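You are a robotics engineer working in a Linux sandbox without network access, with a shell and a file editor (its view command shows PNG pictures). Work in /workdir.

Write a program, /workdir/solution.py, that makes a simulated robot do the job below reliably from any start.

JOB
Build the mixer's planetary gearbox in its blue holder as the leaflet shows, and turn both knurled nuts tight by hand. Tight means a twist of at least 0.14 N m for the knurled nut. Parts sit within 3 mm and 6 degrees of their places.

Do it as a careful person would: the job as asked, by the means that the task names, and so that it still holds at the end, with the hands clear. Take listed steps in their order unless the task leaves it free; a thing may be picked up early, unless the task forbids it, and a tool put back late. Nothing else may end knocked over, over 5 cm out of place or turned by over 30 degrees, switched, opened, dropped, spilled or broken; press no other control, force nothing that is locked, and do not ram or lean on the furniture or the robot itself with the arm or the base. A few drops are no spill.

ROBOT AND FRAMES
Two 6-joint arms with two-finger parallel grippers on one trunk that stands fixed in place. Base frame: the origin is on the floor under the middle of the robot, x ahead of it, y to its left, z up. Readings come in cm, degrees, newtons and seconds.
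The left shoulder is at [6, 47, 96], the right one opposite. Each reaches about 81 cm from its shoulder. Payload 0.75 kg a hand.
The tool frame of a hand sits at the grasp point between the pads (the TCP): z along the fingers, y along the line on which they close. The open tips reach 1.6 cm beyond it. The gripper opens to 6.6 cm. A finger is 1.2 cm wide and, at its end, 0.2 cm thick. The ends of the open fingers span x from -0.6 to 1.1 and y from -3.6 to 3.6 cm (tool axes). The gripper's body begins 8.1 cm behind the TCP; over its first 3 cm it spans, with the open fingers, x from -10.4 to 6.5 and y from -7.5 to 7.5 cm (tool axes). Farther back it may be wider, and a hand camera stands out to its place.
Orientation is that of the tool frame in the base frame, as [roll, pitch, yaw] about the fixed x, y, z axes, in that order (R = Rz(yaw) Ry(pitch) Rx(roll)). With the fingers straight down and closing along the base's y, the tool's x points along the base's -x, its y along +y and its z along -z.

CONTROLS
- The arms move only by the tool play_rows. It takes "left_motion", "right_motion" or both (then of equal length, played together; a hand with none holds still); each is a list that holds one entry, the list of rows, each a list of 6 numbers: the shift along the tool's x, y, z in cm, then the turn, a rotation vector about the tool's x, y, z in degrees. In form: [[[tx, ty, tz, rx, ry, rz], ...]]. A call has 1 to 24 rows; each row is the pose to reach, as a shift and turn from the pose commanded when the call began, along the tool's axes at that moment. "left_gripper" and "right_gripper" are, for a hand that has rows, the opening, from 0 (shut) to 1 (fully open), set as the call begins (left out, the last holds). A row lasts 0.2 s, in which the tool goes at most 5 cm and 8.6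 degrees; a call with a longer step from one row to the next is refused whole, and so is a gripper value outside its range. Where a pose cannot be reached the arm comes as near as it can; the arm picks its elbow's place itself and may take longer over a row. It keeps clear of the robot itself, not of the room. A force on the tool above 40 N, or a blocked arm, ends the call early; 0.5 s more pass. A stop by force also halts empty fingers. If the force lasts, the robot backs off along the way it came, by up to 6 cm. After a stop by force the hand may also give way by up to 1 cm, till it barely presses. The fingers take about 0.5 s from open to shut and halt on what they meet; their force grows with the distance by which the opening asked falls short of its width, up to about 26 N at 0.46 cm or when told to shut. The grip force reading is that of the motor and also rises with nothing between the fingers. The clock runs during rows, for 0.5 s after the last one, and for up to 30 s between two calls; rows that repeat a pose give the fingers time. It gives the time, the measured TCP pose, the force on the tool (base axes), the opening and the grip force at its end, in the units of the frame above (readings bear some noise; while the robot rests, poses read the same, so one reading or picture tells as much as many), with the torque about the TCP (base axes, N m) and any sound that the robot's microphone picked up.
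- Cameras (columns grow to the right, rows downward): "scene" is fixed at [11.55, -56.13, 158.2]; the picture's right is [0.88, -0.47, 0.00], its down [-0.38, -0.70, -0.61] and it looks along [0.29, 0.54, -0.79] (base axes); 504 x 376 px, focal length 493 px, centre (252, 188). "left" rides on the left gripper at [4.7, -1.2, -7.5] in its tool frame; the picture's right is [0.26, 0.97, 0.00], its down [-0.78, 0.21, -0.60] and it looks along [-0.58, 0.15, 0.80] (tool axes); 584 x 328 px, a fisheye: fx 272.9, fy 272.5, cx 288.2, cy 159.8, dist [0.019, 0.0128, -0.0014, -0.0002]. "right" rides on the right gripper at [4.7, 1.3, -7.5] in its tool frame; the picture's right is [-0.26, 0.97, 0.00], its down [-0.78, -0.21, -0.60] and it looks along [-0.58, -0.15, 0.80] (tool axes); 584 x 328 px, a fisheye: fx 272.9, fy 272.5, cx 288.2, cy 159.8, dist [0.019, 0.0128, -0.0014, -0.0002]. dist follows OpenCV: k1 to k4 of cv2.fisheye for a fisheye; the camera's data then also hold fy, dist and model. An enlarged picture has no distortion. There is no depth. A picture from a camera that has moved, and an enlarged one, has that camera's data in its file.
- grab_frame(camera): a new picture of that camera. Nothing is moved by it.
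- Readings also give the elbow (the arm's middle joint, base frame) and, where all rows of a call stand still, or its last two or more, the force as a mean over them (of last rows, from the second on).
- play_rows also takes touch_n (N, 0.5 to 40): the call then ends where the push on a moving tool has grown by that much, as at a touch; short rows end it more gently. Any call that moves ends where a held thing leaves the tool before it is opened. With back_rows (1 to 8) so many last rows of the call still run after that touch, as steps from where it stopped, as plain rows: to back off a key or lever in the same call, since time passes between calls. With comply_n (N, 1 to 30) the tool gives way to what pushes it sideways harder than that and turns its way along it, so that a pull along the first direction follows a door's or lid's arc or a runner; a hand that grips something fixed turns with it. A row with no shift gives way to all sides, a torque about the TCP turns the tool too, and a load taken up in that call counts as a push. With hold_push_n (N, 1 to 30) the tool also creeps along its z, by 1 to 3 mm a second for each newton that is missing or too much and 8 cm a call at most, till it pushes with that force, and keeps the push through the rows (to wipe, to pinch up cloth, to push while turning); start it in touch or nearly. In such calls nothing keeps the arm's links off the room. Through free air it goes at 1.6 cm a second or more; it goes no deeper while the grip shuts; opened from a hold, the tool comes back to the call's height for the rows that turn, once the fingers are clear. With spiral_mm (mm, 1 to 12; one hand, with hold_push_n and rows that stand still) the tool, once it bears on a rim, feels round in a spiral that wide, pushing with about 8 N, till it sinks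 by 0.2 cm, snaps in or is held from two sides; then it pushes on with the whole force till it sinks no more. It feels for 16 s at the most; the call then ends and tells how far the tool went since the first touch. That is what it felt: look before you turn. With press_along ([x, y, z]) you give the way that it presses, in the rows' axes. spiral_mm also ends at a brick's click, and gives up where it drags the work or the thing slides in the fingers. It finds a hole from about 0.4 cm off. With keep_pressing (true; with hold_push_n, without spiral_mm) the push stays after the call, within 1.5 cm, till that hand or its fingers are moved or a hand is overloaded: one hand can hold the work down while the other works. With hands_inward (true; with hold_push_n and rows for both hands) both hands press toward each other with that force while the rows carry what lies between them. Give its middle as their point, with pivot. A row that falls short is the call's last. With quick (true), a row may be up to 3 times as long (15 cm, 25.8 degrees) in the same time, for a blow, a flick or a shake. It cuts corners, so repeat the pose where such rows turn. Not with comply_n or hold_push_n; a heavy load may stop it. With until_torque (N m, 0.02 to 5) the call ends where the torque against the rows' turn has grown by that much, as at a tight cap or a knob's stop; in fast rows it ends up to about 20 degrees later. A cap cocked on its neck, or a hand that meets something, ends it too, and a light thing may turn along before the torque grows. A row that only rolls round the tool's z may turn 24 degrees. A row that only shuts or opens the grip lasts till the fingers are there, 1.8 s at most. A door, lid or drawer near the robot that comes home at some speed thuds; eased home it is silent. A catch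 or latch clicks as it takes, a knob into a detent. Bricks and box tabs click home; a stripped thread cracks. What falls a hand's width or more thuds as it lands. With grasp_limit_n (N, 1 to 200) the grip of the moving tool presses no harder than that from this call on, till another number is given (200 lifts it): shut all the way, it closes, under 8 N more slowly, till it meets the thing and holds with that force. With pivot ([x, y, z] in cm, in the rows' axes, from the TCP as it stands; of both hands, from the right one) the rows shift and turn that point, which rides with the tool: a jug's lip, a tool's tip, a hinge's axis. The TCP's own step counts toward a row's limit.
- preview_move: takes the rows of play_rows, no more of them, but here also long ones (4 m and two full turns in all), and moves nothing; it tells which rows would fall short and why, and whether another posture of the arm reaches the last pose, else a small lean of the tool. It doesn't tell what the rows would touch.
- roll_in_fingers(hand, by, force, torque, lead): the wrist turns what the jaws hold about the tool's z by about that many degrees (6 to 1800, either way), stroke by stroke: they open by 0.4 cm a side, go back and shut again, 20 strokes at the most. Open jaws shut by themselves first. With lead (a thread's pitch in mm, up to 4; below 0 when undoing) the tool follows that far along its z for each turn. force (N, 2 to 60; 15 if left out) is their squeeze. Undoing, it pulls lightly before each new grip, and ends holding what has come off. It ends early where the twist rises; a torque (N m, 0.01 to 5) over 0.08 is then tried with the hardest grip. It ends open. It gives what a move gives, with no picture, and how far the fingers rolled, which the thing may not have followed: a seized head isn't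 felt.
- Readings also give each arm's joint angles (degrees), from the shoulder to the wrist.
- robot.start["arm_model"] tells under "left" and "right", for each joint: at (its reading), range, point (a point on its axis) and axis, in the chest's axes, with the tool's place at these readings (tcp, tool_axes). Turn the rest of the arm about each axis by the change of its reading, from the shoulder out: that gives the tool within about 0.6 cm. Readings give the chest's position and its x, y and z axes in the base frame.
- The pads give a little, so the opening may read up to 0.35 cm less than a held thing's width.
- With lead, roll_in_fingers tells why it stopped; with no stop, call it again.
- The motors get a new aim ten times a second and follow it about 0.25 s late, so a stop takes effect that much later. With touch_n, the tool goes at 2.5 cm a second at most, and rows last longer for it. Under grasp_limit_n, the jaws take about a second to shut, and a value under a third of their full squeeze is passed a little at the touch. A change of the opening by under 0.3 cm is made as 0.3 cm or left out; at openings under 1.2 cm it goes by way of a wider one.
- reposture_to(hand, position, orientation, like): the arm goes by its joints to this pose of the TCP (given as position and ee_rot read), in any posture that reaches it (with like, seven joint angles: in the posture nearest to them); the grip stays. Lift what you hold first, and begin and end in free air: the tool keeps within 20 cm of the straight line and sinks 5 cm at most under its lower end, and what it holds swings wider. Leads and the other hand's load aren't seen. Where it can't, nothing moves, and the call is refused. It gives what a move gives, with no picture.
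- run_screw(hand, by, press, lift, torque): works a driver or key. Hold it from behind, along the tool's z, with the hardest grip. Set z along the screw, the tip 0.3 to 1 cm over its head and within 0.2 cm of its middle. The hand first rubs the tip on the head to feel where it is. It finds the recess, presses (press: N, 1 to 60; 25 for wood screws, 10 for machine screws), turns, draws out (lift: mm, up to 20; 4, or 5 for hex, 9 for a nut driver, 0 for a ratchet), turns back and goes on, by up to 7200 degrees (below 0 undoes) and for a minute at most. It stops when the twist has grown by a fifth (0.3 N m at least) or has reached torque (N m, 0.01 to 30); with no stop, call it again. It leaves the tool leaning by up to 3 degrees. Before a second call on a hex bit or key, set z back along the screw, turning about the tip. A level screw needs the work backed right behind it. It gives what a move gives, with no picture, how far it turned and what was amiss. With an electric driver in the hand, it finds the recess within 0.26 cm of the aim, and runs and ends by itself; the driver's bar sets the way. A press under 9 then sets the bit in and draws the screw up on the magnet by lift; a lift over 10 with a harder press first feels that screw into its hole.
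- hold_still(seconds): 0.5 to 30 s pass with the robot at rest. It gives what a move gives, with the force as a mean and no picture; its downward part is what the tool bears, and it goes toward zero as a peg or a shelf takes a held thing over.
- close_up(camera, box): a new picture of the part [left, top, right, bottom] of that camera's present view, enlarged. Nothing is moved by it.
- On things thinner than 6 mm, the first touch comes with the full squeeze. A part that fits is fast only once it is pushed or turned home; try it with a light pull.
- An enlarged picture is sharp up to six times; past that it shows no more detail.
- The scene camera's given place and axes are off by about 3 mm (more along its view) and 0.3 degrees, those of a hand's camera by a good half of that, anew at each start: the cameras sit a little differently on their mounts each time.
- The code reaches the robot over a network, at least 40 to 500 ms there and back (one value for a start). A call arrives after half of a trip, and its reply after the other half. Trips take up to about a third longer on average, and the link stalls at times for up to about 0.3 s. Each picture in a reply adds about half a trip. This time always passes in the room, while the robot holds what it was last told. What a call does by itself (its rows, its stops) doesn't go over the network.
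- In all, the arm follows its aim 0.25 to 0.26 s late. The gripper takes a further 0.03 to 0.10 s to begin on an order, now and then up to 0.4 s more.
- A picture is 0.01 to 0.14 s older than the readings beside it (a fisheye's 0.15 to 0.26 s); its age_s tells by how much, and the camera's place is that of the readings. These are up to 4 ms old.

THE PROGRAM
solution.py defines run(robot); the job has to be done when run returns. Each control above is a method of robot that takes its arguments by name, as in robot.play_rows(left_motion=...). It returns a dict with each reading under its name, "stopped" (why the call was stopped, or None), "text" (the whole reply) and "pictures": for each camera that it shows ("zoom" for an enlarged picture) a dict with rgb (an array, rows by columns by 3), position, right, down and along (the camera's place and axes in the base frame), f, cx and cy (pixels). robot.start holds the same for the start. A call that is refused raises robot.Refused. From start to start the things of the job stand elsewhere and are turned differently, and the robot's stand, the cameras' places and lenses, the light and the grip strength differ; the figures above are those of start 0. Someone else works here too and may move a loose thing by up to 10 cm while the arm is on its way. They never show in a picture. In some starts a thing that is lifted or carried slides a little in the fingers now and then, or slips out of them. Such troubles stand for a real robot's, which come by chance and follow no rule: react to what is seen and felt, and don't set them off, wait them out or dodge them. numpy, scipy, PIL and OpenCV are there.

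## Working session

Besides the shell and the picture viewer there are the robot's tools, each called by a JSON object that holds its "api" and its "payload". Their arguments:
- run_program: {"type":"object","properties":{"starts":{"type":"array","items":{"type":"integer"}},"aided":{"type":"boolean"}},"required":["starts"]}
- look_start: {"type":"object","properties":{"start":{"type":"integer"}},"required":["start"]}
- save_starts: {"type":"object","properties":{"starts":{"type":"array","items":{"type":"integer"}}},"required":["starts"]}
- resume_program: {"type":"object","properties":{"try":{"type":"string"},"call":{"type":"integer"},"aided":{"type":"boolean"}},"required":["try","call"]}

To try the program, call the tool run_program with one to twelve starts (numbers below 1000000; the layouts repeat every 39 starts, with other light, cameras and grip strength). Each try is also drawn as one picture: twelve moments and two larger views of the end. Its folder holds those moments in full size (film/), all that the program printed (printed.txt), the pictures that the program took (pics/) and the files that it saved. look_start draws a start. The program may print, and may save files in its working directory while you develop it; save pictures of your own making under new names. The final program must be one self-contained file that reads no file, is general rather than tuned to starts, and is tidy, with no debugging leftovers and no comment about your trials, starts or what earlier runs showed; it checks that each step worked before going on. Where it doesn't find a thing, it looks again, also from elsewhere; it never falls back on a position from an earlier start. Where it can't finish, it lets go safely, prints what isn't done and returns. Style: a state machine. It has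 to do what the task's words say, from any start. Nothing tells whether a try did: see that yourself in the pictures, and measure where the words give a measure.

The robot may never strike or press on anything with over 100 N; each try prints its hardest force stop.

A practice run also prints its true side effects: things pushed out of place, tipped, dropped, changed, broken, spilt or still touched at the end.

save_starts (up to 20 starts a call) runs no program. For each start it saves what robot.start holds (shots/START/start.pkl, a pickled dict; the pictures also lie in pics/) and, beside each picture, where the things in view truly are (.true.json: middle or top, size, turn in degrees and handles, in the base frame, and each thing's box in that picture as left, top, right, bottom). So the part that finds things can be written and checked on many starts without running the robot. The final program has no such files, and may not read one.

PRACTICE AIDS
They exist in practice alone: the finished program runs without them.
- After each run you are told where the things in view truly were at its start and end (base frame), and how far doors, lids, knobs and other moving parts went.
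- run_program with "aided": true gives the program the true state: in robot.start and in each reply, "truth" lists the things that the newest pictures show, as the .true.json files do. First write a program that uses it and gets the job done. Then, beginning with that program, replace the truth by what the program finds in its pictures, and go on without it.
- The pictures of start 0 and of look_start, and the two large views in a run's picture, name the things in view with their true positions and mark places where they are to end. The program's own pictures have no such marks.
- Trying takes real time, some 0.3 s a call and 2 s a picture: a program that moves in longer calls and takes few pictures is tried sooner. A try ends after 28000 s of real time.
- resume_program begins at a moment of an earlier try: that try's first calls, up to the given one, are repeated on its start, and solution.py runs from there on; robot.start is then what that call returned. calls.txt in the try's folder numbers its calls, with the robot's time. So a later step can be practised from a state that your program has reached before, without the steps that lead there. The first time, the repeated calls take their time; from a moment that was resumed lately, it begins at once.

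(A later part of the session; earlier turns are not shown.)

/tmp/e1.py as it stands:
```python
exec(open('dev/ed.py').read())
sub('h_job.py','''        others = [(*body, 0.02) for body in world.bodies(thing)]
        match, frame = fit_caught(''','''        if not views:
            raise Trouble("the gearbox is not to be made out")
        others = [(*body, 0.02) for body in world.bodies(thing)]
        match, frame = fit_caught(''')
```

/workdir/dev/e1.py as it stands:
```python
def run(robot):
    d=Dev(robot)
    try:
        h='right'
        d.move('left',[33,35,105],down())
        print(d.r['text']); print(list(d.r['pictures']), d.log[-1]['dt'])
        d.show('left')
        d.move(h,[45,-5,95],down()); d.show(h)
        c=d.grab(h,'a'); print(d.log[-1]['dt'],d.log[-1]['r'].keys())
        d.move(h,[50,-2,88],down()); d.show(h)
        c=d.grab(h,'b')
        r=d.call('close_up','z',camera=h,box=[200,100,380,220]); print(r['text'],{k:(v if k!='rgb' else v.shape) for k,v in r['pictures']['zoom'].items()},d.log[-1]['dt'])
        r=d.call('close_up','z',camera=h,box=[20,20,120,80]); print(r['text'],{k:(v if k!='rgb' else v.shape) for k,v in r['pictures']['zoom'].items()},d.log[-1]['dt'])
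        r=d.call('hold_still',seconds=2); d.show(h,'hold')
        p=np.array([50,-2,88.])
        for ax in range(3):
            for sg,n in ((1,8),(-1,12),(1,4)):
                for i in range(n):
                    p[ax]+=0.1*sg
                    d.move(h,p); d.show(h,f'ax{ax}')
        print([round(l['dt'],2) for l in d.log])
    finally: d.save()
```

```bash
cd /workdir; sed -i "s#sub('h_job.py'#sub('src/h_job.py'#" /tmp/e1.py; python3 /tmp/e1.py && ./mk harness n0 t1 && grep -c RESUME= solution.py; grep -n "RESUME" solution.py | cut -c1-100; cat src/c_view.py | sed -n 1,257p
```

```text
1
2419:    DBG.n,job=_U(io.BytesIO(base64.b64decode(RESUME))).load()
2422:RESUME=None
2447:    DBG.robot=robot=Proxy(robot); job=restore() if RESUME else Job(robot)
# ----------------------------------------------------------------------------------------------
# Pictures, and fitting shapes to their edges.
# ----------------------------------------------------------------------------------------------


def camera_frame(picture):
    axes = np.stack([picture["right"], picture["down"], picture["along"]], 1)
    return pose(picture["position"], Rotation.from_matrix(axes).as_matrix())


class View:
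    """A picture with its lens and the camera's best known pose."""

    def __init__(self, picture, frame=None):
        self.rgb = np.asarray(picture["rgb"])
        self.frame = camera_frame(picture) if frame is None else frame
        self.focal = np.array([picture["f"], picture.get("fy", picture["f"])])
        self.centre = np.array([picture["cx"], picture["cy"]]) - 0.5
        self.fisheye = picture["dist"] if picture.get("model") == "fisheye" else None
        self.size = np.array(self.rgb.shape[1::-1])
        self.blockers = []
        self.grains = {}
        self.smooth = cv2.GaussianBlur(self.rgb.astype(np.float32), (0, 0), 0.8)

    @property
    def eye(self):
        return self.frame[:3, 3]

    def tint(self):
        """How much redder and bluer than the green bench each pixel is, and how much lighter."""
        red, green, blue = np.moveaxis(np.log(self.smooth + 8), 2, 0)
        tint = np.stack([red - green, blue - green, green], -1)
        greenish = (tint[..., 0] < -0.07) & (np.abs(tint[..., 1] + 0.19) < 0.12) & (green > 4.2)
        return tint - (np.median(tint[greenish], 0) if greenish.any() else (-0.17, -0.19, 5.1))

    def colours(self):
        redder, bluer, lighter = np.moveaxis(self.tint, 2, 0)
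        blurred = cv2.GaussianBlur(lighter, (0, 0), 1)
        plain = np.hypot(*np.gradient(blurred)) < 0.04
        return {"green": (np.hypot(redder, bluer) < 0.1) & plain,
                "blue": (bluer > 0.15) & (bluer > redder + 0.1),
                "red": (redder > 0.55) & (bluer > -0.1),
                "bronze": (redder > 0.2) & (bluer < -0.12),
                "black": lighter < -0.5}

    def has_colour(self, colour, shape, frame, others=(), strict=True):
        """Whether a body's pixels go with this colour. Steel may mirror something dark, so it is only
        told from black if strict."""
        pixels = self.grid[0][self.covered_by(shape, frame)]
        level = carry(frame, shape.skin.mean(0))[2]
        x, y = pixels[self.sees(self.on_level(pixels, level), others)].T
        if not len(x):
            return False
        lighter = self.tint[y, x, 2]
        glaring = (lighter > 0.2) & ~self.colours["bronze"][y, x]
        for hue, least in (("red", 0.08 * len(x)), ("bronze", 0.25 * (~glaring).sum() + 3),
                           ("blue", 0.5 * len(x) - 1)):
            if self.colours[hue][y, x].sum() > least:
                return colour == hue
        if colour == "steel":
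            return not strict or np.median(lighter) > -0.8
        return colour == "black" and (not strict or np.median(lighter) < -0.45)

    def grid(self):
        """Pixels spread over the picture, and the places on the bench's level that they show."""
        step = 1 if self.fisheye is not None else 2
        pixels = np.stack(np.meshgrid(*(np.arange(0, size, step) for size in self.size)), -1)
        return pixels, self.on_level(pixels, BENCH)

    def covered_by(self, shape, frame, grow=0.0):
        """Which pixels of the grid show this body."""
        pixels, places = self.grid
        outline = self.project(carry(frame, shape.skin))
        margin = 2 + 1.5 * grow * self.scale(frame[:3, 3])
        near = ((pixels > outline.min(0) - margin) & (pixels < outline.max(0) + margin)).all(-1)
        back, beyond = inverse(frame), 2 * places[near] - self.eye
        near[near] = shape.hides(carry(back, beyond), carry(back, self.eye), grow)
        return near

    def project(self, points):
        local = (np.asarray(points, float) - self.eye) @ self.frame[:3, :3]
        if self.fisheye is None:
            return local[..., :2] / np.maximum(local[..., 2:], 1e-3) * self.focal + self.centre
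        out = length(local[..., :2])[..., None] + 1e-9
        angle = np.arctan2(out, local[..., 2:])
        bent = angle * np.polyval([*self.fisheye[::-1], 1], angle ** 2)
        return local[..., :2] / out * bent * self.focal + self.centre

    def rays(self, pixels):
        flat = (np.asarray(pixels, float) - self.centre) / self.focal
        if self.fisheye is not None:
            bent = angle = length(flat)[..., None] + 1e-9
            for _ in range(6):
                angle = bent / np.polyval([*self.fisheye[::-1], 1], angle ** 2)
            flat = flat / bent * np.tan(np.minimum(angle, 1.5))
        return unit(np.concatenate([flat, np.ones_like(flat[..., :1])], -1)) @ self.frame[:3, :3].T

    def on_level(self, pixels, z):
        rays = self.rays(pixels)
        return self.eye + rays * ((z - self.eye[2]) / np.minimum(rays[..., 2:], -1e-3))

    def inside(self, pixels, margin=0):
        return ((pixels >= margin) & (pixels <= self.size - 1 - margin)).all(-1)

    def scale(self, point):
        """Pixels to the cm at a point."""
        across = unit(np.cross(point - self.eye, self.frame[:3, 1]))
        return length(self.project(point + 0.1 * across) - self.project(point)) * 10

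    def box_round(self, point, radius):
        """The square of the picture that shows what lies round a point."""
        half = np.clip(radius * self.scale(point), self.size[0] / 12, self.size[1] / 2)
        middle = np.clip(self.project(point), half, self.size - half)
        return [*(middle - half).tolist(), *(middle + half).tolist()]

    def sample(self, pixels, image=None):
        pixels = np.asarray(pixels, np.float32)
        return cv2.remap(self.smooth if image is None else image, pixels[..., 0], pixels[..., 1],
                         cv2.INTER_LINEAR, borderMode=cv2.BORDER_REPLICATE)

    def sees(self, points, others=()):
        """Which points are in the picture and behind nothing."""
        seen = self.inside(self.project(points), 3)
        for shape, frame, grow in [*others, *self.blockers]:
            back = inverse(frame)
            seen[seen] = ~shape.hides(carry(back, points[seen]), carry(back, self.eye), grow)
        return seen

    def edges(self, bodies, others=()):
        """Points of the bodies' visible edges, their pixels, and the edges' normals there."""
        points, tangents = [], []
        for shape, frame in bodies:
            local, along = shape.edges(carry(inverse(frame), self.eye))
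            points.append(carry(frame, local))
            tangents.append(along @ frame[:3, :3].T)
        points, tangents = np.vstack(points), np.vstack(tangents)
        seen = self.sees(points, [(*body, -0.012) for body in bodies] + list(others))
        seen &= np.abs((unit(points - self.eye) * tangents).sum(1)) < 0.97
        points, tangents = points[seen], tangents[seen]
        pixels = self.project(points)
        along = unit(self.project(points + 0.01 * tangents) - pixels)
        return points, pixels, along[:, ::-1] * (1, -1)

    def steps_across(self, pixels, normals, reach):
        """Where the colour steps along each normal within so many pixels, and how clearly."""
        offsets = np.arange(-reach - 2.0, reach + 2.5)
        sideways = normals[:, ::-1] * (1, -1)
        middle = pixels[:, None] + normals[:, None] * offsets[:, None]
        left, centre, right = (self.sample(middle + k * sideways[:, None]) for k in (-1.5, 0, 1.5))
        profile = (left + centre + right) / 3
        slope = length(profile[:, 2:] - profile[:, :-2]) / 2
        drift = length(right - left)[:, 2:-2] / 3
        before, here, after = slope[:, :-2], slope[:, 1:-1], slope[:, 2:]
        peak = (here > before) & (here >= after) & self.inside(middle[:, 2:-2], 2)
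        place = offsets[2:-2] + 0.5 * (before - after) / np.minimum(before - 2 * here + after, -1e-6)
        clarity = here ** 2 / (here ** 2 + 25 + 4 * drift ** 2)
        return np.where(peak, place, 0), np.where(peak, clarity, 0)

    def grain_of(self, shrink):
        """The direction of the edges, as a doubled angle, in the picture made smaller."""
        if shrink not in self.grains:
            small = cv2.resize(cv2.GaussianBlur(self.smooth, (0, 0), 0.6 * shrink), None,
                               fx=1 / shrink, fy=1 / shrink, interpolation=cv2.INTER_LINEAR)
            across, down = (cv2.Sobel(small, cv2.CV_32F, 1 - k, k) / 8 for k in (0, 1))
            xx, yy, xy = (across ** 2).sum(2), (down ** 2).sum(2), (across * down).sum(2)
            self.grains[shrink] = np.stack([xx - yy, 2 * xy]) / (xx + yy + 20)
        return self.grains[shrink]

    def best_shift(self, bodies, reach, others=(), grain=0.06):
        """The shift in pixels, within reach (cm), that lays the bodies' edges on the picture's."""
        points, pixels, normals = self.edges(bodies, others)
        if len(points) < 8:
            return np.zeros(2), 0.0
        scale = self.scale(points.mean(0))
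        shrink = max(1.0, round(2 * grain * scale) / 2)
        span = int(np.ceil(reach * scale / shrink))
        grain = self.grain_of(shrink)
        cells = np.round((pixels + 0.5) / shrink + 0.5).astype(int)
        cells = np.clip(cells, 0, np.array(grain.shape[:0:-1]) + 1)
        grain = np.pad(grain, ((0, 0), (span + 1, span + 1), (span + 1, span + 1)))
        doubled = np.stack([normals[:, 0] ** 2 - normals[:, 1] ** 2, 2 * normals.prod(1)], 1)
        score = np.zeros((2 * span + 1,) * 2, np.float32)
        for (x, y), (a, b) in zip(cells, doubled.astype(np.float32)):
            window = grain[:, y:y + 2 * span + 1, x:x + 2 * span + 1]
            score += a * window[0] + b * window[1]
        y, x = np.unravel_index(score.argmax(), score.shape)
        return (np.array([x, y]) - span) * shrink, float(score.max() / len(cells))


@dataclass
class Fit:
    motion: np.ndarray
    spread: np.ndarray
    match: float
    count: int


def spread_of(shift, angle):
    """Covariance of a pose from its standard deviations of shift and of turn."""
    return np.diag(np.r_[np.broadcast_to(shift, 3), np.broadcast_to(angle, 3)] ** 2 + 1e-10)


def pixel_rates(view, points, pivot):
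    """How the points' pixels follow a nudge about the pivot."""
    pixels = view.project(points)
    by_shift = np.stack([view.project(points + 0.01 * axis) - pixels for axis in np.eye(3)], 2) * 100
    by_turn = np.cross((points - pivot)[:, None], by_shift) * RAD
    return np.concatenate([by_shift, by_turn], 2)


def fit(views, bodies, pivot, spread, others=(), search=0.0, reach=0.2, grain=0.06):
    """Move the bodies as one, within the given spread, till their edges lie on the pictures'."""
    stiffness = np.linalg.inv(spread)
    step = np.zeros(6)

    def moved():
        return [(shape, nudge(step, pivot) @ frame) for shape, frame in bodies]

    if search:
        shift, _ = views[0].best_shift(bodies, search, others, grain)
        points = views[0].edges(bodies, others)[0]
        if len(points):
            rates = pixel_rates(views[0], points, pivot).reshape(-1, 6)
            weight = 10 / len(points)
            step = np.linalg.solve(weight * rates.T @ rates + stiffness,
                                   weight * rates.T @ np.tile(shift, len(points)))
    information, matches = stiffness, np.zeros(0)
    for width in (reach, reach / 2, reach / 4):
        found = []
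        for view in views:
            points, pixels, normals = view.edges(moved(), others)
            if len(points) >= 6:
                window = max(3, int(round(width * view.scale(points.mean(0)))))
                rates = np.einsum("nk,nkj->nj", normals, pixel_rates(view, points, pivot + step[:3]))
                found.append((rates, window, *view.steps_across(pixels, normals, window)))
        change = np.zeros(6)
        for share in (0.5, 0.5, 0.35, 0.35, 0.25, 0.25, 0.2):
            information, pull, matches = stiffness.copy(), -stiffness @ (step + change), [np.zeros(0)]
            for rates, window, places, clarity in found:
                blur = max(0.8, share * window)
                misses = places - (rates @ change)[:, None]
                likely = clarity * np.exp(-0.5 * (misses / blur) ** 2)
                likely /= likely.sum(1, keepdims=True) + 0.2
                trust = 1 / (4 * blur ** 2)
                information += trust * (rates.T * likely.sum(1)) @ rates
                pull += trust * rates.T @ (likely * misses).sum(1)
                matches.append((clarity * (np.abs(misses) < 1.5)).max(1))
            change += np.linalg.solve(information, pull)
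            matches = np.concatenate(matches)
        step = np.r_[step[:3] + change[:3], turn_of(turn(change[3:]) @ turn(step[3:]))]
    match = float(matches.mean()) if len(matches) else 0.0
    return Fit(nudge(step, pivot), np.linalg.inv(information), match, len(matches))
```

{"api": "run_program", "payload": {"starts": [39,41,46,47,58,54,56,43], "aided": true}}

```text
start 39: the program ran to its end; ended at 2751 s after 1333 calls; force stops 0; side effects: none; picture: runs/042_start39/film.png
truly, at the start (base frame, cm): gearbox housing middle [44.2, 5.1, 77.8], turned -60.0 degrees; large ball bearing middle [61.0, 3.0, 74.4], turned 16.0 degrees; output carrier middle [48.5, -38.4, 77.0], turned 148.0 degrees; black planet carrier middle [59.2, -25.6, 77.3], turned -87.0 degrees; motor pinion middle [45.6, -5.2, 75.9], turned -52.0 degrees; steel planet gear middle [39.9, -15.5, 74.6], turned 39.0 degrees; steel planet gear middle [39.6, -19.6, 74.6], turned -122.0 degrees; steel planet gear middle [53.1, -23.5, 74.6], turned -108.0 degrees; steel planet gear middle [41.5, -36.0, 74.6], turned 80.0 degrees; bronze planet gear middle [45.2, -10.2, 74.5], turned -110.0 degrees; bronze planet gear middle [41.1, -10.0, 74.5], turned -37.0 degrees; bronze planet gear middle [45.6, -18.5, 74.5], turned -70.0 degrees; tall black ring gear middle [42.6, 21.2, 75.0], turned 146.0 degrees; short bronze ring gear middle [57.8, 12.5, 74.7], turned -108.0 degrees; gearbox end cover middle [64.3, 27.4, 74.8], turned 60.0 degrees; small ball bearing middle [37.4, -5.1, 74.4], turned -64.0 degrees
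truly, at the end (base frame, cm): gearbox housing middle [55.1, -4.5, 80.2], turned -88.0 degrees; motor pinion middle [55.1, -4.4, 83.3], turned 37.0 degrees; tall black ring gear middle [55.1, -4.5, 80.0], turned 91.0 degrees; short bronze ring gear middle [55.1, -4.4, 81.7], turned -89.0 degrees; gearbox end cover middle [55.1, -4.4, 83.2], turned 91.0 degrees; small ball bearing middle [55.1, -4.4, 83.7], turned 47.0 degrees; knurled nut middle [55.2, -7.8, 84.2], turned 139.0 degrees; knurled nut middle [64.0, 7.3, 75.3], turned 109.0 degrees; orange ring middle [35.6, 43.5, 74.7], turned -90.0 degrees; black end plate middle [43.1, -53.0, 74.6], turned -90.0 degrees; hammer nose barrel middle [46.6, 55.0, 80.4], turned -90.0 degrees; cracked buffer ring middle [46.6, 43.5, 74.7], turned -90.0 degrees; motor cylinder middle [52.1, -52.5, 76.0], turned -90.0 degrees; bronze stop ring middle [35.6, 66.5, 74.4], turned -90.0 degrees; grey grip sleeve middle [46.6, 67.0, 76.5], turned -90.0 degrees; yellow scrap tray middle [57.1, 43.0, 75.5], turned -90.0 degrees
built 17 []
real 3138 s, cpu 209 s, calls 1333

start 41: the program ran to its end; ended at 2398 s after 1522 calls; force stops 0; side effects: none; picture: runs/042_start41/film.png
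truly, at the start (base frame, cm): gearbox housing middle [33.2, 3.2, 77.8], turned -26.0 degrees; large ball bearing middle [29.2, 11.4, 74.4], turned -5.0 degrees; output carrier middle [40.3, -39.1, 77.0], turned -105.0 degrees; black planet carrier middle [50.6, -20.8, 77.3], turned -91.0 degrees; motor pinion middle [32.6, -14.4, 75.9], turned 102.0 degrees; steel planet gear middle [29.4, -12.3, 74.6], turned 110.0 degrees; steel planet gear middle [32.7, -17.9, 74.6], turned 177.0 degrees; steel planet gear middle [33.7, -29.1, 74.6], turned -140.0 degrees; steel planet gear middle [45.1, -30.5, 74.6], turned -1.0 degrees; bronze planet gear middle [38.4, -4.5, 74.5], turned -172.0 degrees; bronze planet gear middle [31.8, -6.4, 74.5], turned 99.0 degrees; bronze planet gear middle [44.9, -18.7, 74.5], turned 14.0 degrees; tall black ring gear middle [35.6, 29.0, 75.0], turned -100.0 degrees; short bronze ring gear middle [38.1, 16.5, 74.7], turned -124.0 degrees; gearbox end cover middle [59.2, 29.8, 74.8], turned -164.0 degrees; small ball bearing middle [61.1, -27.5, 74.4], turned 13.0 degrees
truly, at the end (base frame, cm): gearbox housing middle [45.1, 0.5, 80.2], turned 88.0 degrees; large ball bearing middle [45.1, 0.5, 78.5], turned 104.0 degrees; motor pinion middle [45.1, 0.6, 83.3], turned -15.0 degrees; steel planet gear middle [45.2, -0.9, 80.3], turned -99.0 degrees; steel planet gear middle [45.0, 2.0, 80.3], turned -45.0 degrees; steel planet gear middle [43.6, 0.4, 80.3], turned 77.0 degrees; bronze planet gear middle [43.6, 0.6, 81.9], turned -118.0 degrees; bronze planet gear middle [45.9, 1.8, 81.9], turned 134.0 degrees; tall black ring gear middle [45.1, 0.5, 80.0], turned 87.0 degrees; short bronze ring gear middle [45.1, 0.5, 81.7],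 turned -93.0 degrees; gearbox end cover middle [45.1, 0.5, 83.2], turned 87.0 degrees; small ball bearing middle [45.1, 0.5, 83.7], turned 5.0 degrees; knurled nut middle [45.0, -2.9, 84.2], turned -123.0 degrees; knurled nut middle [45.2, 3.9, 84.2], turned 124.0 degrees; black end plate middle [33.1, -48.0, 74.6], turned -90.0 degrees; orange ring middle [25.6, 48.5, 74.7], turned -90.0 degrees
built 18 []
real 3346 s, cpu 203 s, calls 1522

start 46: the program ran to its end; ended at 1260 s after 680 calls; force stops 0; side effects: none; picture: runs/042_start46/film.png
truly, at the start (base frame, cm): gearbox housing middle [43.9, 15.0, 77.8], turned 10.0 degrees; large ball bearing middle [53.7, 10.7, 74.4], turned -61.0 degrees; output carrier middle [41.1, 6.2, 77.0], turned -39.0 degrees; black planet carrier middle [56.3, -18.3, 77.3], turned -90.0 degrees; motor pinion middle [43.8, -13.3, 75.9], turned -168.0 degrees; steel planet gear middle [35.9, -10.2, 74.6], turned 97.0 degrees; steel planet gear middle [36.1, -20.0, 74.6], turned -72.0 degrees; steel planet gear middle [32.0, -14.9, 74.6], turned -32.0 degrees; steel planet gear middle [50.0, -31.9, 74.6], turned -121.0 degrees; bronze planet gear middle [41.2, -5.8, 74.5], turned -23.0 degrees; bronze planet gear middle [39.8, -1.6, 74.5], turned -66.0 degrees; bronze planet gear middle [45.0, -9.1, 74.5], turned 65.0 degrees; tall black ring gear middle [37.6, 28.7, 75.0], turned -27.0 degrees; short bronze ring gear middle [46.8, 28.1, 74.7], turned -91.0 degrees; gearbox end cover middle [56.4, 28.2, 74.8], turned 127.0 degrees; small ball bearing middle [41.0, -26.1, 74.4], turned -2.0 degrees
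truly, at the end (base frame, cm): gearbox housing middle [50.1, 0.6, 80.2], turned 90.0 degrees; output carrier middle [50.1, 0.6, 77.8], turned 62.0 degrees; black planet carrier middle [36.9, 17.8, 75.3], turned 10.0 degrees; motor pinion middle [43.8, -13.3, 75.9], turned -168.0 degrees; steel planet gear middle [48.8, 1.3, 80.3], turned -53.0 degrees; steel planet gear middle [49.4, -0.7, 80.3], turned -153.0 degrees; steel planet gear middle [32.0, -14.9, 74.6], turned -32.0 degrees; steel planet gear middle [50.0, -31.9, 74.6], turned -121.0 degrees; bronze planet gear middle [41.2, -5.8, 74.5], turned -23.0 degrees; bronze planet gear middle [39.8, -1.6, 74.5], turned -66.0 degrees; bronze planet gear middle [37.5, -11.4, 74.5], turned -174.0 degrees; tall black ring gear middle [37.6, 28.7, 75.0], turned -27.0 degrees; short bronze ring gear middle [46.8, 28.1, 74.7], turned -91.0 degrees; gearbox end cover middle [56.4, 28.2, 74.8], turned 127.0 degrees; small ball bearing middle [41.0, -26.1, 74.4], turned -2.0 degrees; knurled nut middle [40.0, 5.1, 74.9], turned 41.0 degrees
built 5 []
real 1292 s, cpu 349 s, calls 680

start 47: the program ran to its end; ended at 2242 s after 1437 calls; force stops 0; side effects: none; picture: runs/042_start47/film.png
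truly, at the start (base frame, cm): gearbox housing middle [49.1, 14.4, 77.8], turned 34.0 degrees; large ball bearing middle [44.2, -19.6, 74.4], turned -80.0 degrees; output carrier middle [49.8, -33.9, 77.0], turned 148.0 degrees; black planet carrier middle [54.6, -18.8, 77.3], turned -90.0 degrees; motor pinion middle [48.8, 4.4, 76.5], turned -149.0 degrees; steel planet gear middle [34.5, -9.7, 74.6], turned 130.0 degrees; steel planet gear middle [36.5, -17.4, 74.6], turned -84.0 degrees; steel planet gear middle [44.1, -29.9, 74.6], turned -99.0 degrees; steel planet gear middle [36.2, -25.7, 74.6], turned 51.0 degrees; bronze planet gear middle [39.9, -2.2, 74.5], turned -38.0 degrees; bronze planet gear middle [40.7, -7.9, 74.5], turned -59.0 degrees; bronze planet gear middle [48.6, -20.1, 74.5], turned 179.0 degrees; tall black ring gear middle [37.3, 29.0, 75.0], turned 52.0 degrees; short bronze ring gear middle [47.7, 25.4, 74.7], turned -91.0 degrees; gearbox end cover middle [58.3, 30.2, 74.8], turned 179.0 degrees; small ball bearing middle [39.4, 6.8, 74.4], turned 151.0 degrees
truly, at the end (base frame, cm): gearbox housing middle [50.1, 0.5, 80.2], turned -92.0 degrees; large ball bearing middle [50.1, 0.6, 78.5], turned 167.0 degrees; output carrier middle [50.1, 0.6, 77.8], turned 11.0 degrees; black planet carrier middle [50.1, 0.6, 80.9], turned 18.0 degrees; motor pinion middle [50.1, 0.6, 83.3], turned -67.0 degrees; steel planet gear middle [51.5, 0.8, 80.3], turned 108.0 degrees; steel planet gear middle [50.4, -0.9, 80.3], turned 155.0 degrees; steel planet gear middle [49.8, 2.0, 80.3], turned 154.0 degrees; steel planet gear middle [48.6, 0.3, 80.3], turned -94.0 degrees; bronze planet gear middle [49.8, -0.9, 81.9], turned -14.0 degrees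; bronze planet gear middle [49.0, 1.6, 81.9], turned 59.0 degrees; bronze planet gear middle [51.5, 1.1, 81.9], turned -39.0 degrees; tall black ring gear middle [50.1, 0.5, 80.0], turned -92.0 degrees; short bronze ring gear middle [50.1, 0.5, 81.7], turned 88.0 degrees; gearbox end cover middle [50.1, 0.5, 83.2], turned 88.0 degrees; small ball bearing middle [50.1, 0.5, 83.7], turned -127.0 degrees
built 18 []
real 2835 s, cpu 121 s, calls 1437

start 58: the program ran to its end; ended at 3193 s after 1721 calls; force stops 0; side effects: none; picture: runs/042_start58/film.png
truly, at the start (base frame, cm): gearbox housing middle [34.2, -1.9, 77.8], turned -95.0 degrees; large ball bearing middle [42.1, 0.2, 74.4], turned -175.0 degrees; output carrier middle [52.2, -7.7, 75.6], turned 46.0 degrees; black planet carrier middle [49.6, -28.8, 77.3], turned -90.0 degrees; motor pinion middle [49.4, -44.7, 75.9], turned 148.0 degrees; steel planet gear middle [30.7, -16.5, 74.6], turned -126.0 degrees; steel planet gear middle [37.1, -29.4, 74.6], turned -72.0 degrees; steel planet gear middle [42.7, -24.2, 74.6], turned -115.0 degrees; steel planet gear middle [42.1, -42.4, 74.6], turned 151.0 degrees; bronze planet gear middle [37.3, -14.8, 74.5], turned -107.0 degrees; bronze planet gear middle [29.9, -9.7, 74.5], turned -122.0 degrees; bronze planet gear middle [29.2, -22.0, 74.5], turned -75.0 degrees; tall black ring gear middle [30.3, 16.6, 75.0], turned 51.0 degrees; short bronze ring gear middle [46.5, 11.1, 74.7], turned -124.0 degrees; gearbox end cover middle [57.9, 21.7, 74.8], turned -165.0 degrees; small ball bearing middle [62.4, -36.8, 74.4], turned -34.0 degrees
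truly, at the end (base frame, cm): gearbox housing middle [45.1, -9.5, 80.2], turned -90.0 degrees; motor pinion middle [45.1, -9.6, 83.3], turned -108.0 degrees; tall black ring gear middle [45.1, -9.5, 80.0], turned 90.0 degrees; short bronze ring gear middle [45.1, -9.5, 81.7], turned -90.0 degrees; gearbox end cover middle [45.1, -9.5, 83.2], turned 90.0 degrees; small ball bearing middle [45.1, -9.6, 83.7], turned -130.0 degrees; knurled nut middle [45.1, -12.9, 84.2], turned -146.0 degrees; knurled nut middle [45.1, -6.1, 84.2], turned 62.0 degrees; hammer nose barrel middle [36.6, 50.0, 80.4], turned -90.0 degrees; orange ring middle [25.6, 38.5, 74.7], turned -90.0 degrees; cracked buffer ring middle [36.6, 38.5, 74.7], turned -90.0 degrees; grey grip sleeve middle [36.6, 62.0, 76.5], turned -90.0 degrees; black end plate middle [33.1, -58.0, 74.6], turned -90.0 degrees; motor cylinder middle [42.1, -57.5, 76.0], turned -90.0 degrees; yellow scrap tray middle [47.1, 38.0, 75.5], turned -90.0 degrees; bronze end plate middle [50.9, -57.5, 74.6], turned -90.0 degrees
built 17 []
real 3815 s, cpu 528 s, calls 1721

start 54: the program ran to its end; ended at 2491 s after 1340 calls; force stops 0; side effects: none; picture: runs/042_start54/film.png
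truly, at the start (base frame, cm): gearbox housing middle [49.0, 19.1, 77.8], turned 140.0 degrees; large ball bearing middle [33.8, 15.5, 74.4], turned -175.0 degrees; black planet carrier middle [55.9, -14.0, 77.3], turned -93.0 degrees; motor pinion middle [46.6, 3.7, 76.5], turned -158.0 degrees; steel planet gear middle [36.6, -6.0, 74.6], turned -165.0 degrees; steel planet gear middle [41.4, -19.8, 74.6], turned 116.0 degrees; steel planet gear middle [39.2, -14.2, 74.6], turned 24.0 degrees; steel planet gear middle [34.0, -9.8, 74.6], turned -31.0 degrees; bronze planet gear middle [38.5, 5.1, 74.5], turned -108.0 degrees; bronze planet gear middle [45.0, -2.9, 74.5], turned 110.0 degrees; bronze planet gear middle [43.2, -12.8, 74.5], turned 38.0 degrees; tall black ring gear middle [36.6, 34.6, 75.0], turned -104.0 degrees; short bronze ring gear middle [45.5, 32.8, 74.7], turned -86.0 degrees; gearbox end cover middle [59.7, 33.1, 74.8], turned -86.0 degrees; small ball bearing middle [33.9, -1.0, 74.4], turned 124.0 degrees; knurled nut middle [36.5, 8.8, 74.9], turned 100.0 degrees
truly, at the end (base frame, cm): gearbox housing middle [50.1, 5.5, 80.2], turned -92.0 degrees; large ball bearing middle [50.1, 5.6, 78.5], turned -75.0 degrees; output carrier middle [50.1, 5.5, 77.8], turned -103.0 degrees; motor pinion middle [50.1, 5.6, 83.3], turned -39.0 degrees; steel planet gear middle [49.7, 4.1, 80.3], turned -141.0 degrees; steel planet gear middle [48.6, 5.9, 80.3], turned -22.0 degrees; steel planet gear middle [50.4, 7.0, 80.3], turned 25.0 degrees; steel planet gear middle [51.5, 5.2, 80.3], turned -23.0 degrees; bronze planet gear middle [49.5, 6.9, 81.9], turned -113.0 degrees; bronze planet gear middle [49.2, 4.3, 81.9], turned 13.0 degrees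; bronze planet gear middle [51.6, 5.3, 81.9], turned 159.0 degrees; tall black ring gear middle [50.1, 5.5, 80.0], turned 87.0 degrees; short bronze ring gear middle [50.1, 5.5, 81.7], turned 87.0 degrees; gearbox end cover middle [50.1, 5.5, 83.2], turned -93.0 degrees; small ball bearing middle [50.1, 5.6, 83.7], turned -168.0 degrees; knurled nut middle [50.0, 2.2, 84.2], turned 140.0 degrees
built 18 []
real 3151 s, cpu 209 s, calls 1340

start 56: the program ran to its end; ended at 946 s after 559 calls; force stops 0; side effects: none; picture: runs/042_start56/film.png
truly, at the start (base frame, cm): gearbox housing middle [31.5, 8.9, 77.8], turned -117.0 degrees; large ball bearing middle [44.5, 9.0, 74.4], turned 13.0 degrees; output carrier middle [31.9, -41.9, 77.0], turned 144.0 degrees; black planet carrier middle [49.6, -23.8, 77.3], turned -90.0 degrees; steel planet gear middle [34.4, -15.2, 74.6], turned 60.0 degrees; steel planet gear middle [28.8, -9.2, 74.6], turned -56.0 degrees; steel planet gear middle [33.0, -26.3, 74.6], turned -111.0 degrees; steel planet gear middle [30.4, -20.6, 74.6], turned 33.0 degrees; bronze planet gear middle [37.1, -10.6, 74.5], turned -99.0 degrees; bronze planet gear middle [43.4, -18.7, 74.5], turned -179.0 degrees; bronze planet gear middle [44.3, -13.5, 74.5], turned -77.0 degrees; tall black ring gear middle [28.9, 23.7, 75.0], turned -57.0 degrees; short bronze ring gear middle [40.9, 20.1, 74.7], turned -81.0 degrees; gearbox end cover middle [62.2, 22.2, 74.8], turned 57.0 degrees; small ball bearing middle [35.4, -0.9, 74.4], turned 75.0 degrees; knurled nut middle [33.9, -6.7, 74.9], turned -177.0 degrees
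truly, at the end (base frame, cm): gearbox housing middle [45.1, -4.5, 80.2], turned -90.0 degrees; large ball bearing middle [45.0, -4.5, 78.6], turned 86.0 degrees; output carrier middle [31.5, -52.7, 76.1], turned -149.0 degrees; black planet carrier middle [49.6, -23.8, 77.3], turned -90.0 degrees; motor pinion middle [40.4, -32.2, 75.9], turned -65.0 degrees; steel planet gear middle [34.4, -15.2, 74.6], turned 60.0 degrees; steel planet gear middle [28.8, -9.2, 74.6], turned -56.0 degrees; steel planet gear middle [33.0, -26.3, 74.6], turned -111.0 degrees; steel planet gear middle [30.4, -20.6, 74.6], turned 33.0 degrees; bronze planet gear middle [37.1, -10.6, 74.5], turned -99.0 degrees; bronze planet gear middle [43.4, -18.7, 74.5], turned -179.0 degrees; bronze planet gear middle [44.3, -13.5, 74.5], turned -77.0 degrees; tall black ring gear middle [28.9, 23.7, 75.0], turned -57.0 degrees; short bronze ring gear middle [40.9, 20.1, 74.7], turned -81.0 degrees; gearbox end cover middle [62.2, 22.2, 74.8], turned 57.0 degrees; small ball bearing middle [35.4, -0.9, 74.4], turned 75.0 degrees
built 2 []
real 1024 s, cpu 307 s, calls 559

start 43: the program ran to its end; ended at 2298 s after 1295 calls; force stops 0; side effects: none; picture: runs/042_start43/film.png
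truly, at the start (base frame, cm): gearbox housing middle [33.7, 19.0, 77.8], turned 77.0 degrees; large ball bearing middle [28.5, 6.7, 74.4], turned -169.0 degrees; output carrier middle [44.3, 18.2, 77.0], turned -174.0 degrees; black planet carrier middle [49.3, -17.0, 77.3], turned -91.0 degrees; motor pinion middle [30.7, 1.1, 76.8], turned 9.0 degrees; steel planet gear middle [37.2, 6.7, 74.6], turned -60.0 degrees; steel planet gear middle [40.8, -20.1, 74.6], turned 179.0 degrees; steel planet gear middle [31.1, -14.3, 74.6], turned 2.0 degrees; steel planet gear middle [32.8, -20.7, 74.6], turned -71.0 degrees; bronze planet gear middle [34.6, 10.8, 74.5], turned 16.0 degrees; bronze planet gear middle [30.5, 1.5, 74.5], turned 89.0 degrees; bronze planet gear middle [38.7, -14.2, 74.5], turned -81.0 degrees; tall black ring gear middle [31.4, 31.9, 75.0], turned 130.0 degrees; short bronze ring gear middle [45.8, 28.5, 74.7], turned -85.0 degrees; gearbox end cover middle [57.5, 37.3, 74.8], turned 164.0 degrees; small ball bearing middle [57.6, -17.9, 74.4], turned 179.0 degrees
truly, at the end (base frame, cm): gearbox housing middle [45.1, 5.5, 80.2], turned -92.0 degrees; large ball bearing middle [45.1, 5.5, 78.5], turned -107.0 degrees; output carrier middle [45.1, 5.5, 77.8], turned -105.0 degrees; black planet carrier middle [45.1, 5.5, 80.9], turned 52.0 degrees; motor pinion middle [45.1, 5.5, 83.3], turned 92.0 degrees; steel planet gear middle [45.4, 6.9, 80.3], turned -126.0 degrees; steel planet gear middle [43.6, 5.9, 80.3], turned 30.0 degrees; steel planet gear middle [46.5, 5.1, 80.3], turned -103.0 degrees; steel planet gear middle [44.7, 4.1, 80.3], turned -158.0 degrees; bronze planet gear middle [46.0, 6.7, 81.9], turned 109.0 degrees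; bronze planet gear middle [45.6, 4.2, 81.9], turned -171.0 degrees; bronze planet gear middle [43.6, 5.7, 81.9], turned 145.0 degrees; tall black ring gear middle [45.1, 5.5, 80.0], turned -92.0 degrees; short bronze ring gear middle [45.1, 5.5, 81.7], turned 88.0 degrees; gearbox end cover middle [45.1, 5.5, 83.2], turned 88.0 degrees; small ball bearing middle [45.1, 5.5, 83.7], turned -146.0 degrees
built 18 []
real 2984 s, cpu 121 s, calls 1295
```

```bash
cd /workdir; cat /tmp/ev.sh; for s in 39 46; do echo "#### $s"; sh /tmp/ev.sh runs/042_start$s | cut -c1-220 | tail -50; done
```

```text
#!/bin/sh
# events of a run
grep -v "  ident\|: gearbox\|: turned\|: grip 0\.[5-9][0-9] \[[^S]*$\|: locate.* 0\.[5-9]\|: placed 0\.[5-9]\|: seen\|: down\|: stroke \|: block\|: opening\| truth \[\|: T \|TRUTH.*[0-9] $" $1/notes.txt | cut -c1-${2:-200}
#### 39
698: == end cover left -15 40 40 2.14 ASIDE [64.1  27.89 74.79] 0.00
716: !! play_rows ['stopped in row 10 (left hand): the held thing left the tool; the commanded pose is now the measured one']
set_down: stopped in row 10 (left hand): the held thing left the tool; the commanded pose is now the measured one
720: lacking ['end cover']
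726: == end cover left 40 130 310 5.07  [60.65 20.67 74.79] 0.00
773: == small bearing right -25 130 240 0.64  [37.24 -4.88 74.35] 0.00
831: == knurled nut right -15 150 230 0.38  [ 50.55 -14.71  74.95] 0.00
894: strokes right 25 90 100
1005: strokes right -15 260 30
1067: tight 0.02 [0.08 0.14 0.17 0.09 0.18 0.14 0.13]
1071: == knurled nut right -30 0 210 0.89  [ 47.46 -26.78  74.95] 0.00
1178: !! play_rows ['heard: thud']
1182: placed 0.32 [-0.25 -0.16 -0.02 -0.01 -0.15  2.33]
1186: placed 0.32 [ 0.15 -0.18 -0.25  0.1   0.06  6.01]
1189: placed 0.09 [-0.09 -0.1  -0.54  0.09  0.01  8.55]
1191: placed 0.16 [-0.37 -0.04 -0.22  0.   -0.41 -0.  ]
1191: caught 0.16 [-0.01 -0.16 -0.18  1.45  3.84 -1.72]
check: the knurled nut does not sit in its place
1191: lacking ['knurled nut']
1197: lacking ['knurled nut']
1202: lacking ['knurled nut']
1210: lacking ['knurled nut']
1213: lacking ['knurled nut']
1216: lacking ['knurled nut']
1219: lacking ['knurled nut']
1224: lacking ['knurled nut']
1227: lacking ['knurled nut']
1233: lacking ['knurled nut']
1235: lacking ['knurled nut']
1243: lacking ['knurled nut']
1251: lacking ['knurled nut']
1258: lacking ['knurled nut']
1262: lacking ['knurled nut']
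1265: lacking ['knurled nut']
1268: lacking ['knurled nut']
1271: lacking ['knurled nut']
1273: lacking ['knurled nut']
1279: lacking ['knurled nut']
1281: lacking ['knurled nut']
1287: lacking ['knurled nut']
1292: lacking ['knurled nut']
1299: lacking ['knurled nut']
1304: lacking ['knurled nut']
1308: lacking ['knurled nut']
1312: lacking ['knurled nut']
1317: lacking ['knurled nut']
1322: lacking ['knurled nut']
1329: lacking ['knurled nut']
The knurled nut is not to be found.
Not done: knurled nut
#### 46
138: == housing left -20 120 120 0.41  [43.54 15.04 77.75] 0.00
178: == large bearing left -20 90 110 0.42  [53.43 10.89 74.45] 0.00
219: grip 0.65 [-0.05  0.04 -0.07 -0.07 -0.1   0.  ] SLID 0.83 [ 0.04 -0.06  0.04 -6.28 -4.68  0.25]
224: == output carrier left -20 20 120 0.43  [40.79  6.36 77.  ] 0.00
270: == steel planet right -20 0 210 0.61  [ 35.62 -10.05  74.6 ] 0.00
308: == steel planet right -30 0 280 1.03  [ 35.71 -19.5   74.6 ] 0.00
344: == knurled nut right -15 200 220 0.37 ASIDE [50.23 -8.74 74.95] 0.00
378: set down 0.95/1 0.91/1 0.84/3 0.77/2 0.56/2 0.32/2 -0.06/2 -0.07/4 -0.07/5
384: == black planet carrier right -45 140 240 3.60 ASIDE [ 55.91 -17.83  77.3 ] 0.00
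425: set down 1.21/2 1.11/3 0.91/2 0.81/3 0.61/1 0.54/2 0.36/2 0.16/2 0.03/3 -0.07/3 -0.12/5 -0.13/5 -0.12/7
431: == bronze planet right -10 240 0 0.26 ASIDE [44.73 -8.98 74.45] 0.00
462: set down 1.16/1 1.06/2 0.94/2 0.78/3 0.71/2 0.41/3 0.26/2 0.10/2 0.05/3 0.05/8
set_down: the bronze planet is not where it was
471: lacking ['bronze planet']
477: lacking ['bronze planet']
481: lacking ['bronze planet']
489: lacking ['bronze planet']
496: lacking ['steel planet', 'bronze planet']
504: lacking ['steel planet', 'bronze planet']
512: lacking ['bronze planet']
516: lacking ['bronze planet']
523: lacking ['bronze planet']
534: lacking ['bronze planet']
540: lacking ['bronze planet']
550: == steel planet left -45 180 110 4.34  [46.15  2.67 75.47] 96.05
554: locate steel planet 0.09 [  1.37   2.43   0.41 -13.79  -0.01  -1.92]
pick: the steel planet is not where it was
557: lacking ['steel planet']
564: lacking ['steel planet']
570: lacking ['steel planet']
575: lacking ['steel planet']
582: lacking ['steel planet']
586: lacking ['steel planet']
595: lacking ['steel planet']
606: == steel planet right -25 60 240 0.61  [ 31.62 -14.48  74.6 ] 0.00
pick: the steel planet is not where it was
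613: lacking ['steel planet']
619: lacking ['steel planet']
624: lacking ['steel planet']
629: lacking ['steel planet']
633: lacking ['steel planet']
642: lacking ['steel planet']
648: lacking ['steel planet']
654: lacking ['steel planet']
659: lacking ['steel planet']
666: lacking ['steel planet']
671: == steel planet left -60 180 170 6.24  [49.13 36.51 74.92] 98.32
pick: the steel planet is not where it was
choose: there is no way to bring the steel planet to its place
Not done: steel planet, steel planet, tall black ring gear, black planet carrier, bronze planet, bronze planet, bronze planet, short bronze ring gear, motor pinion, end cover, small bearing, knurled n
```

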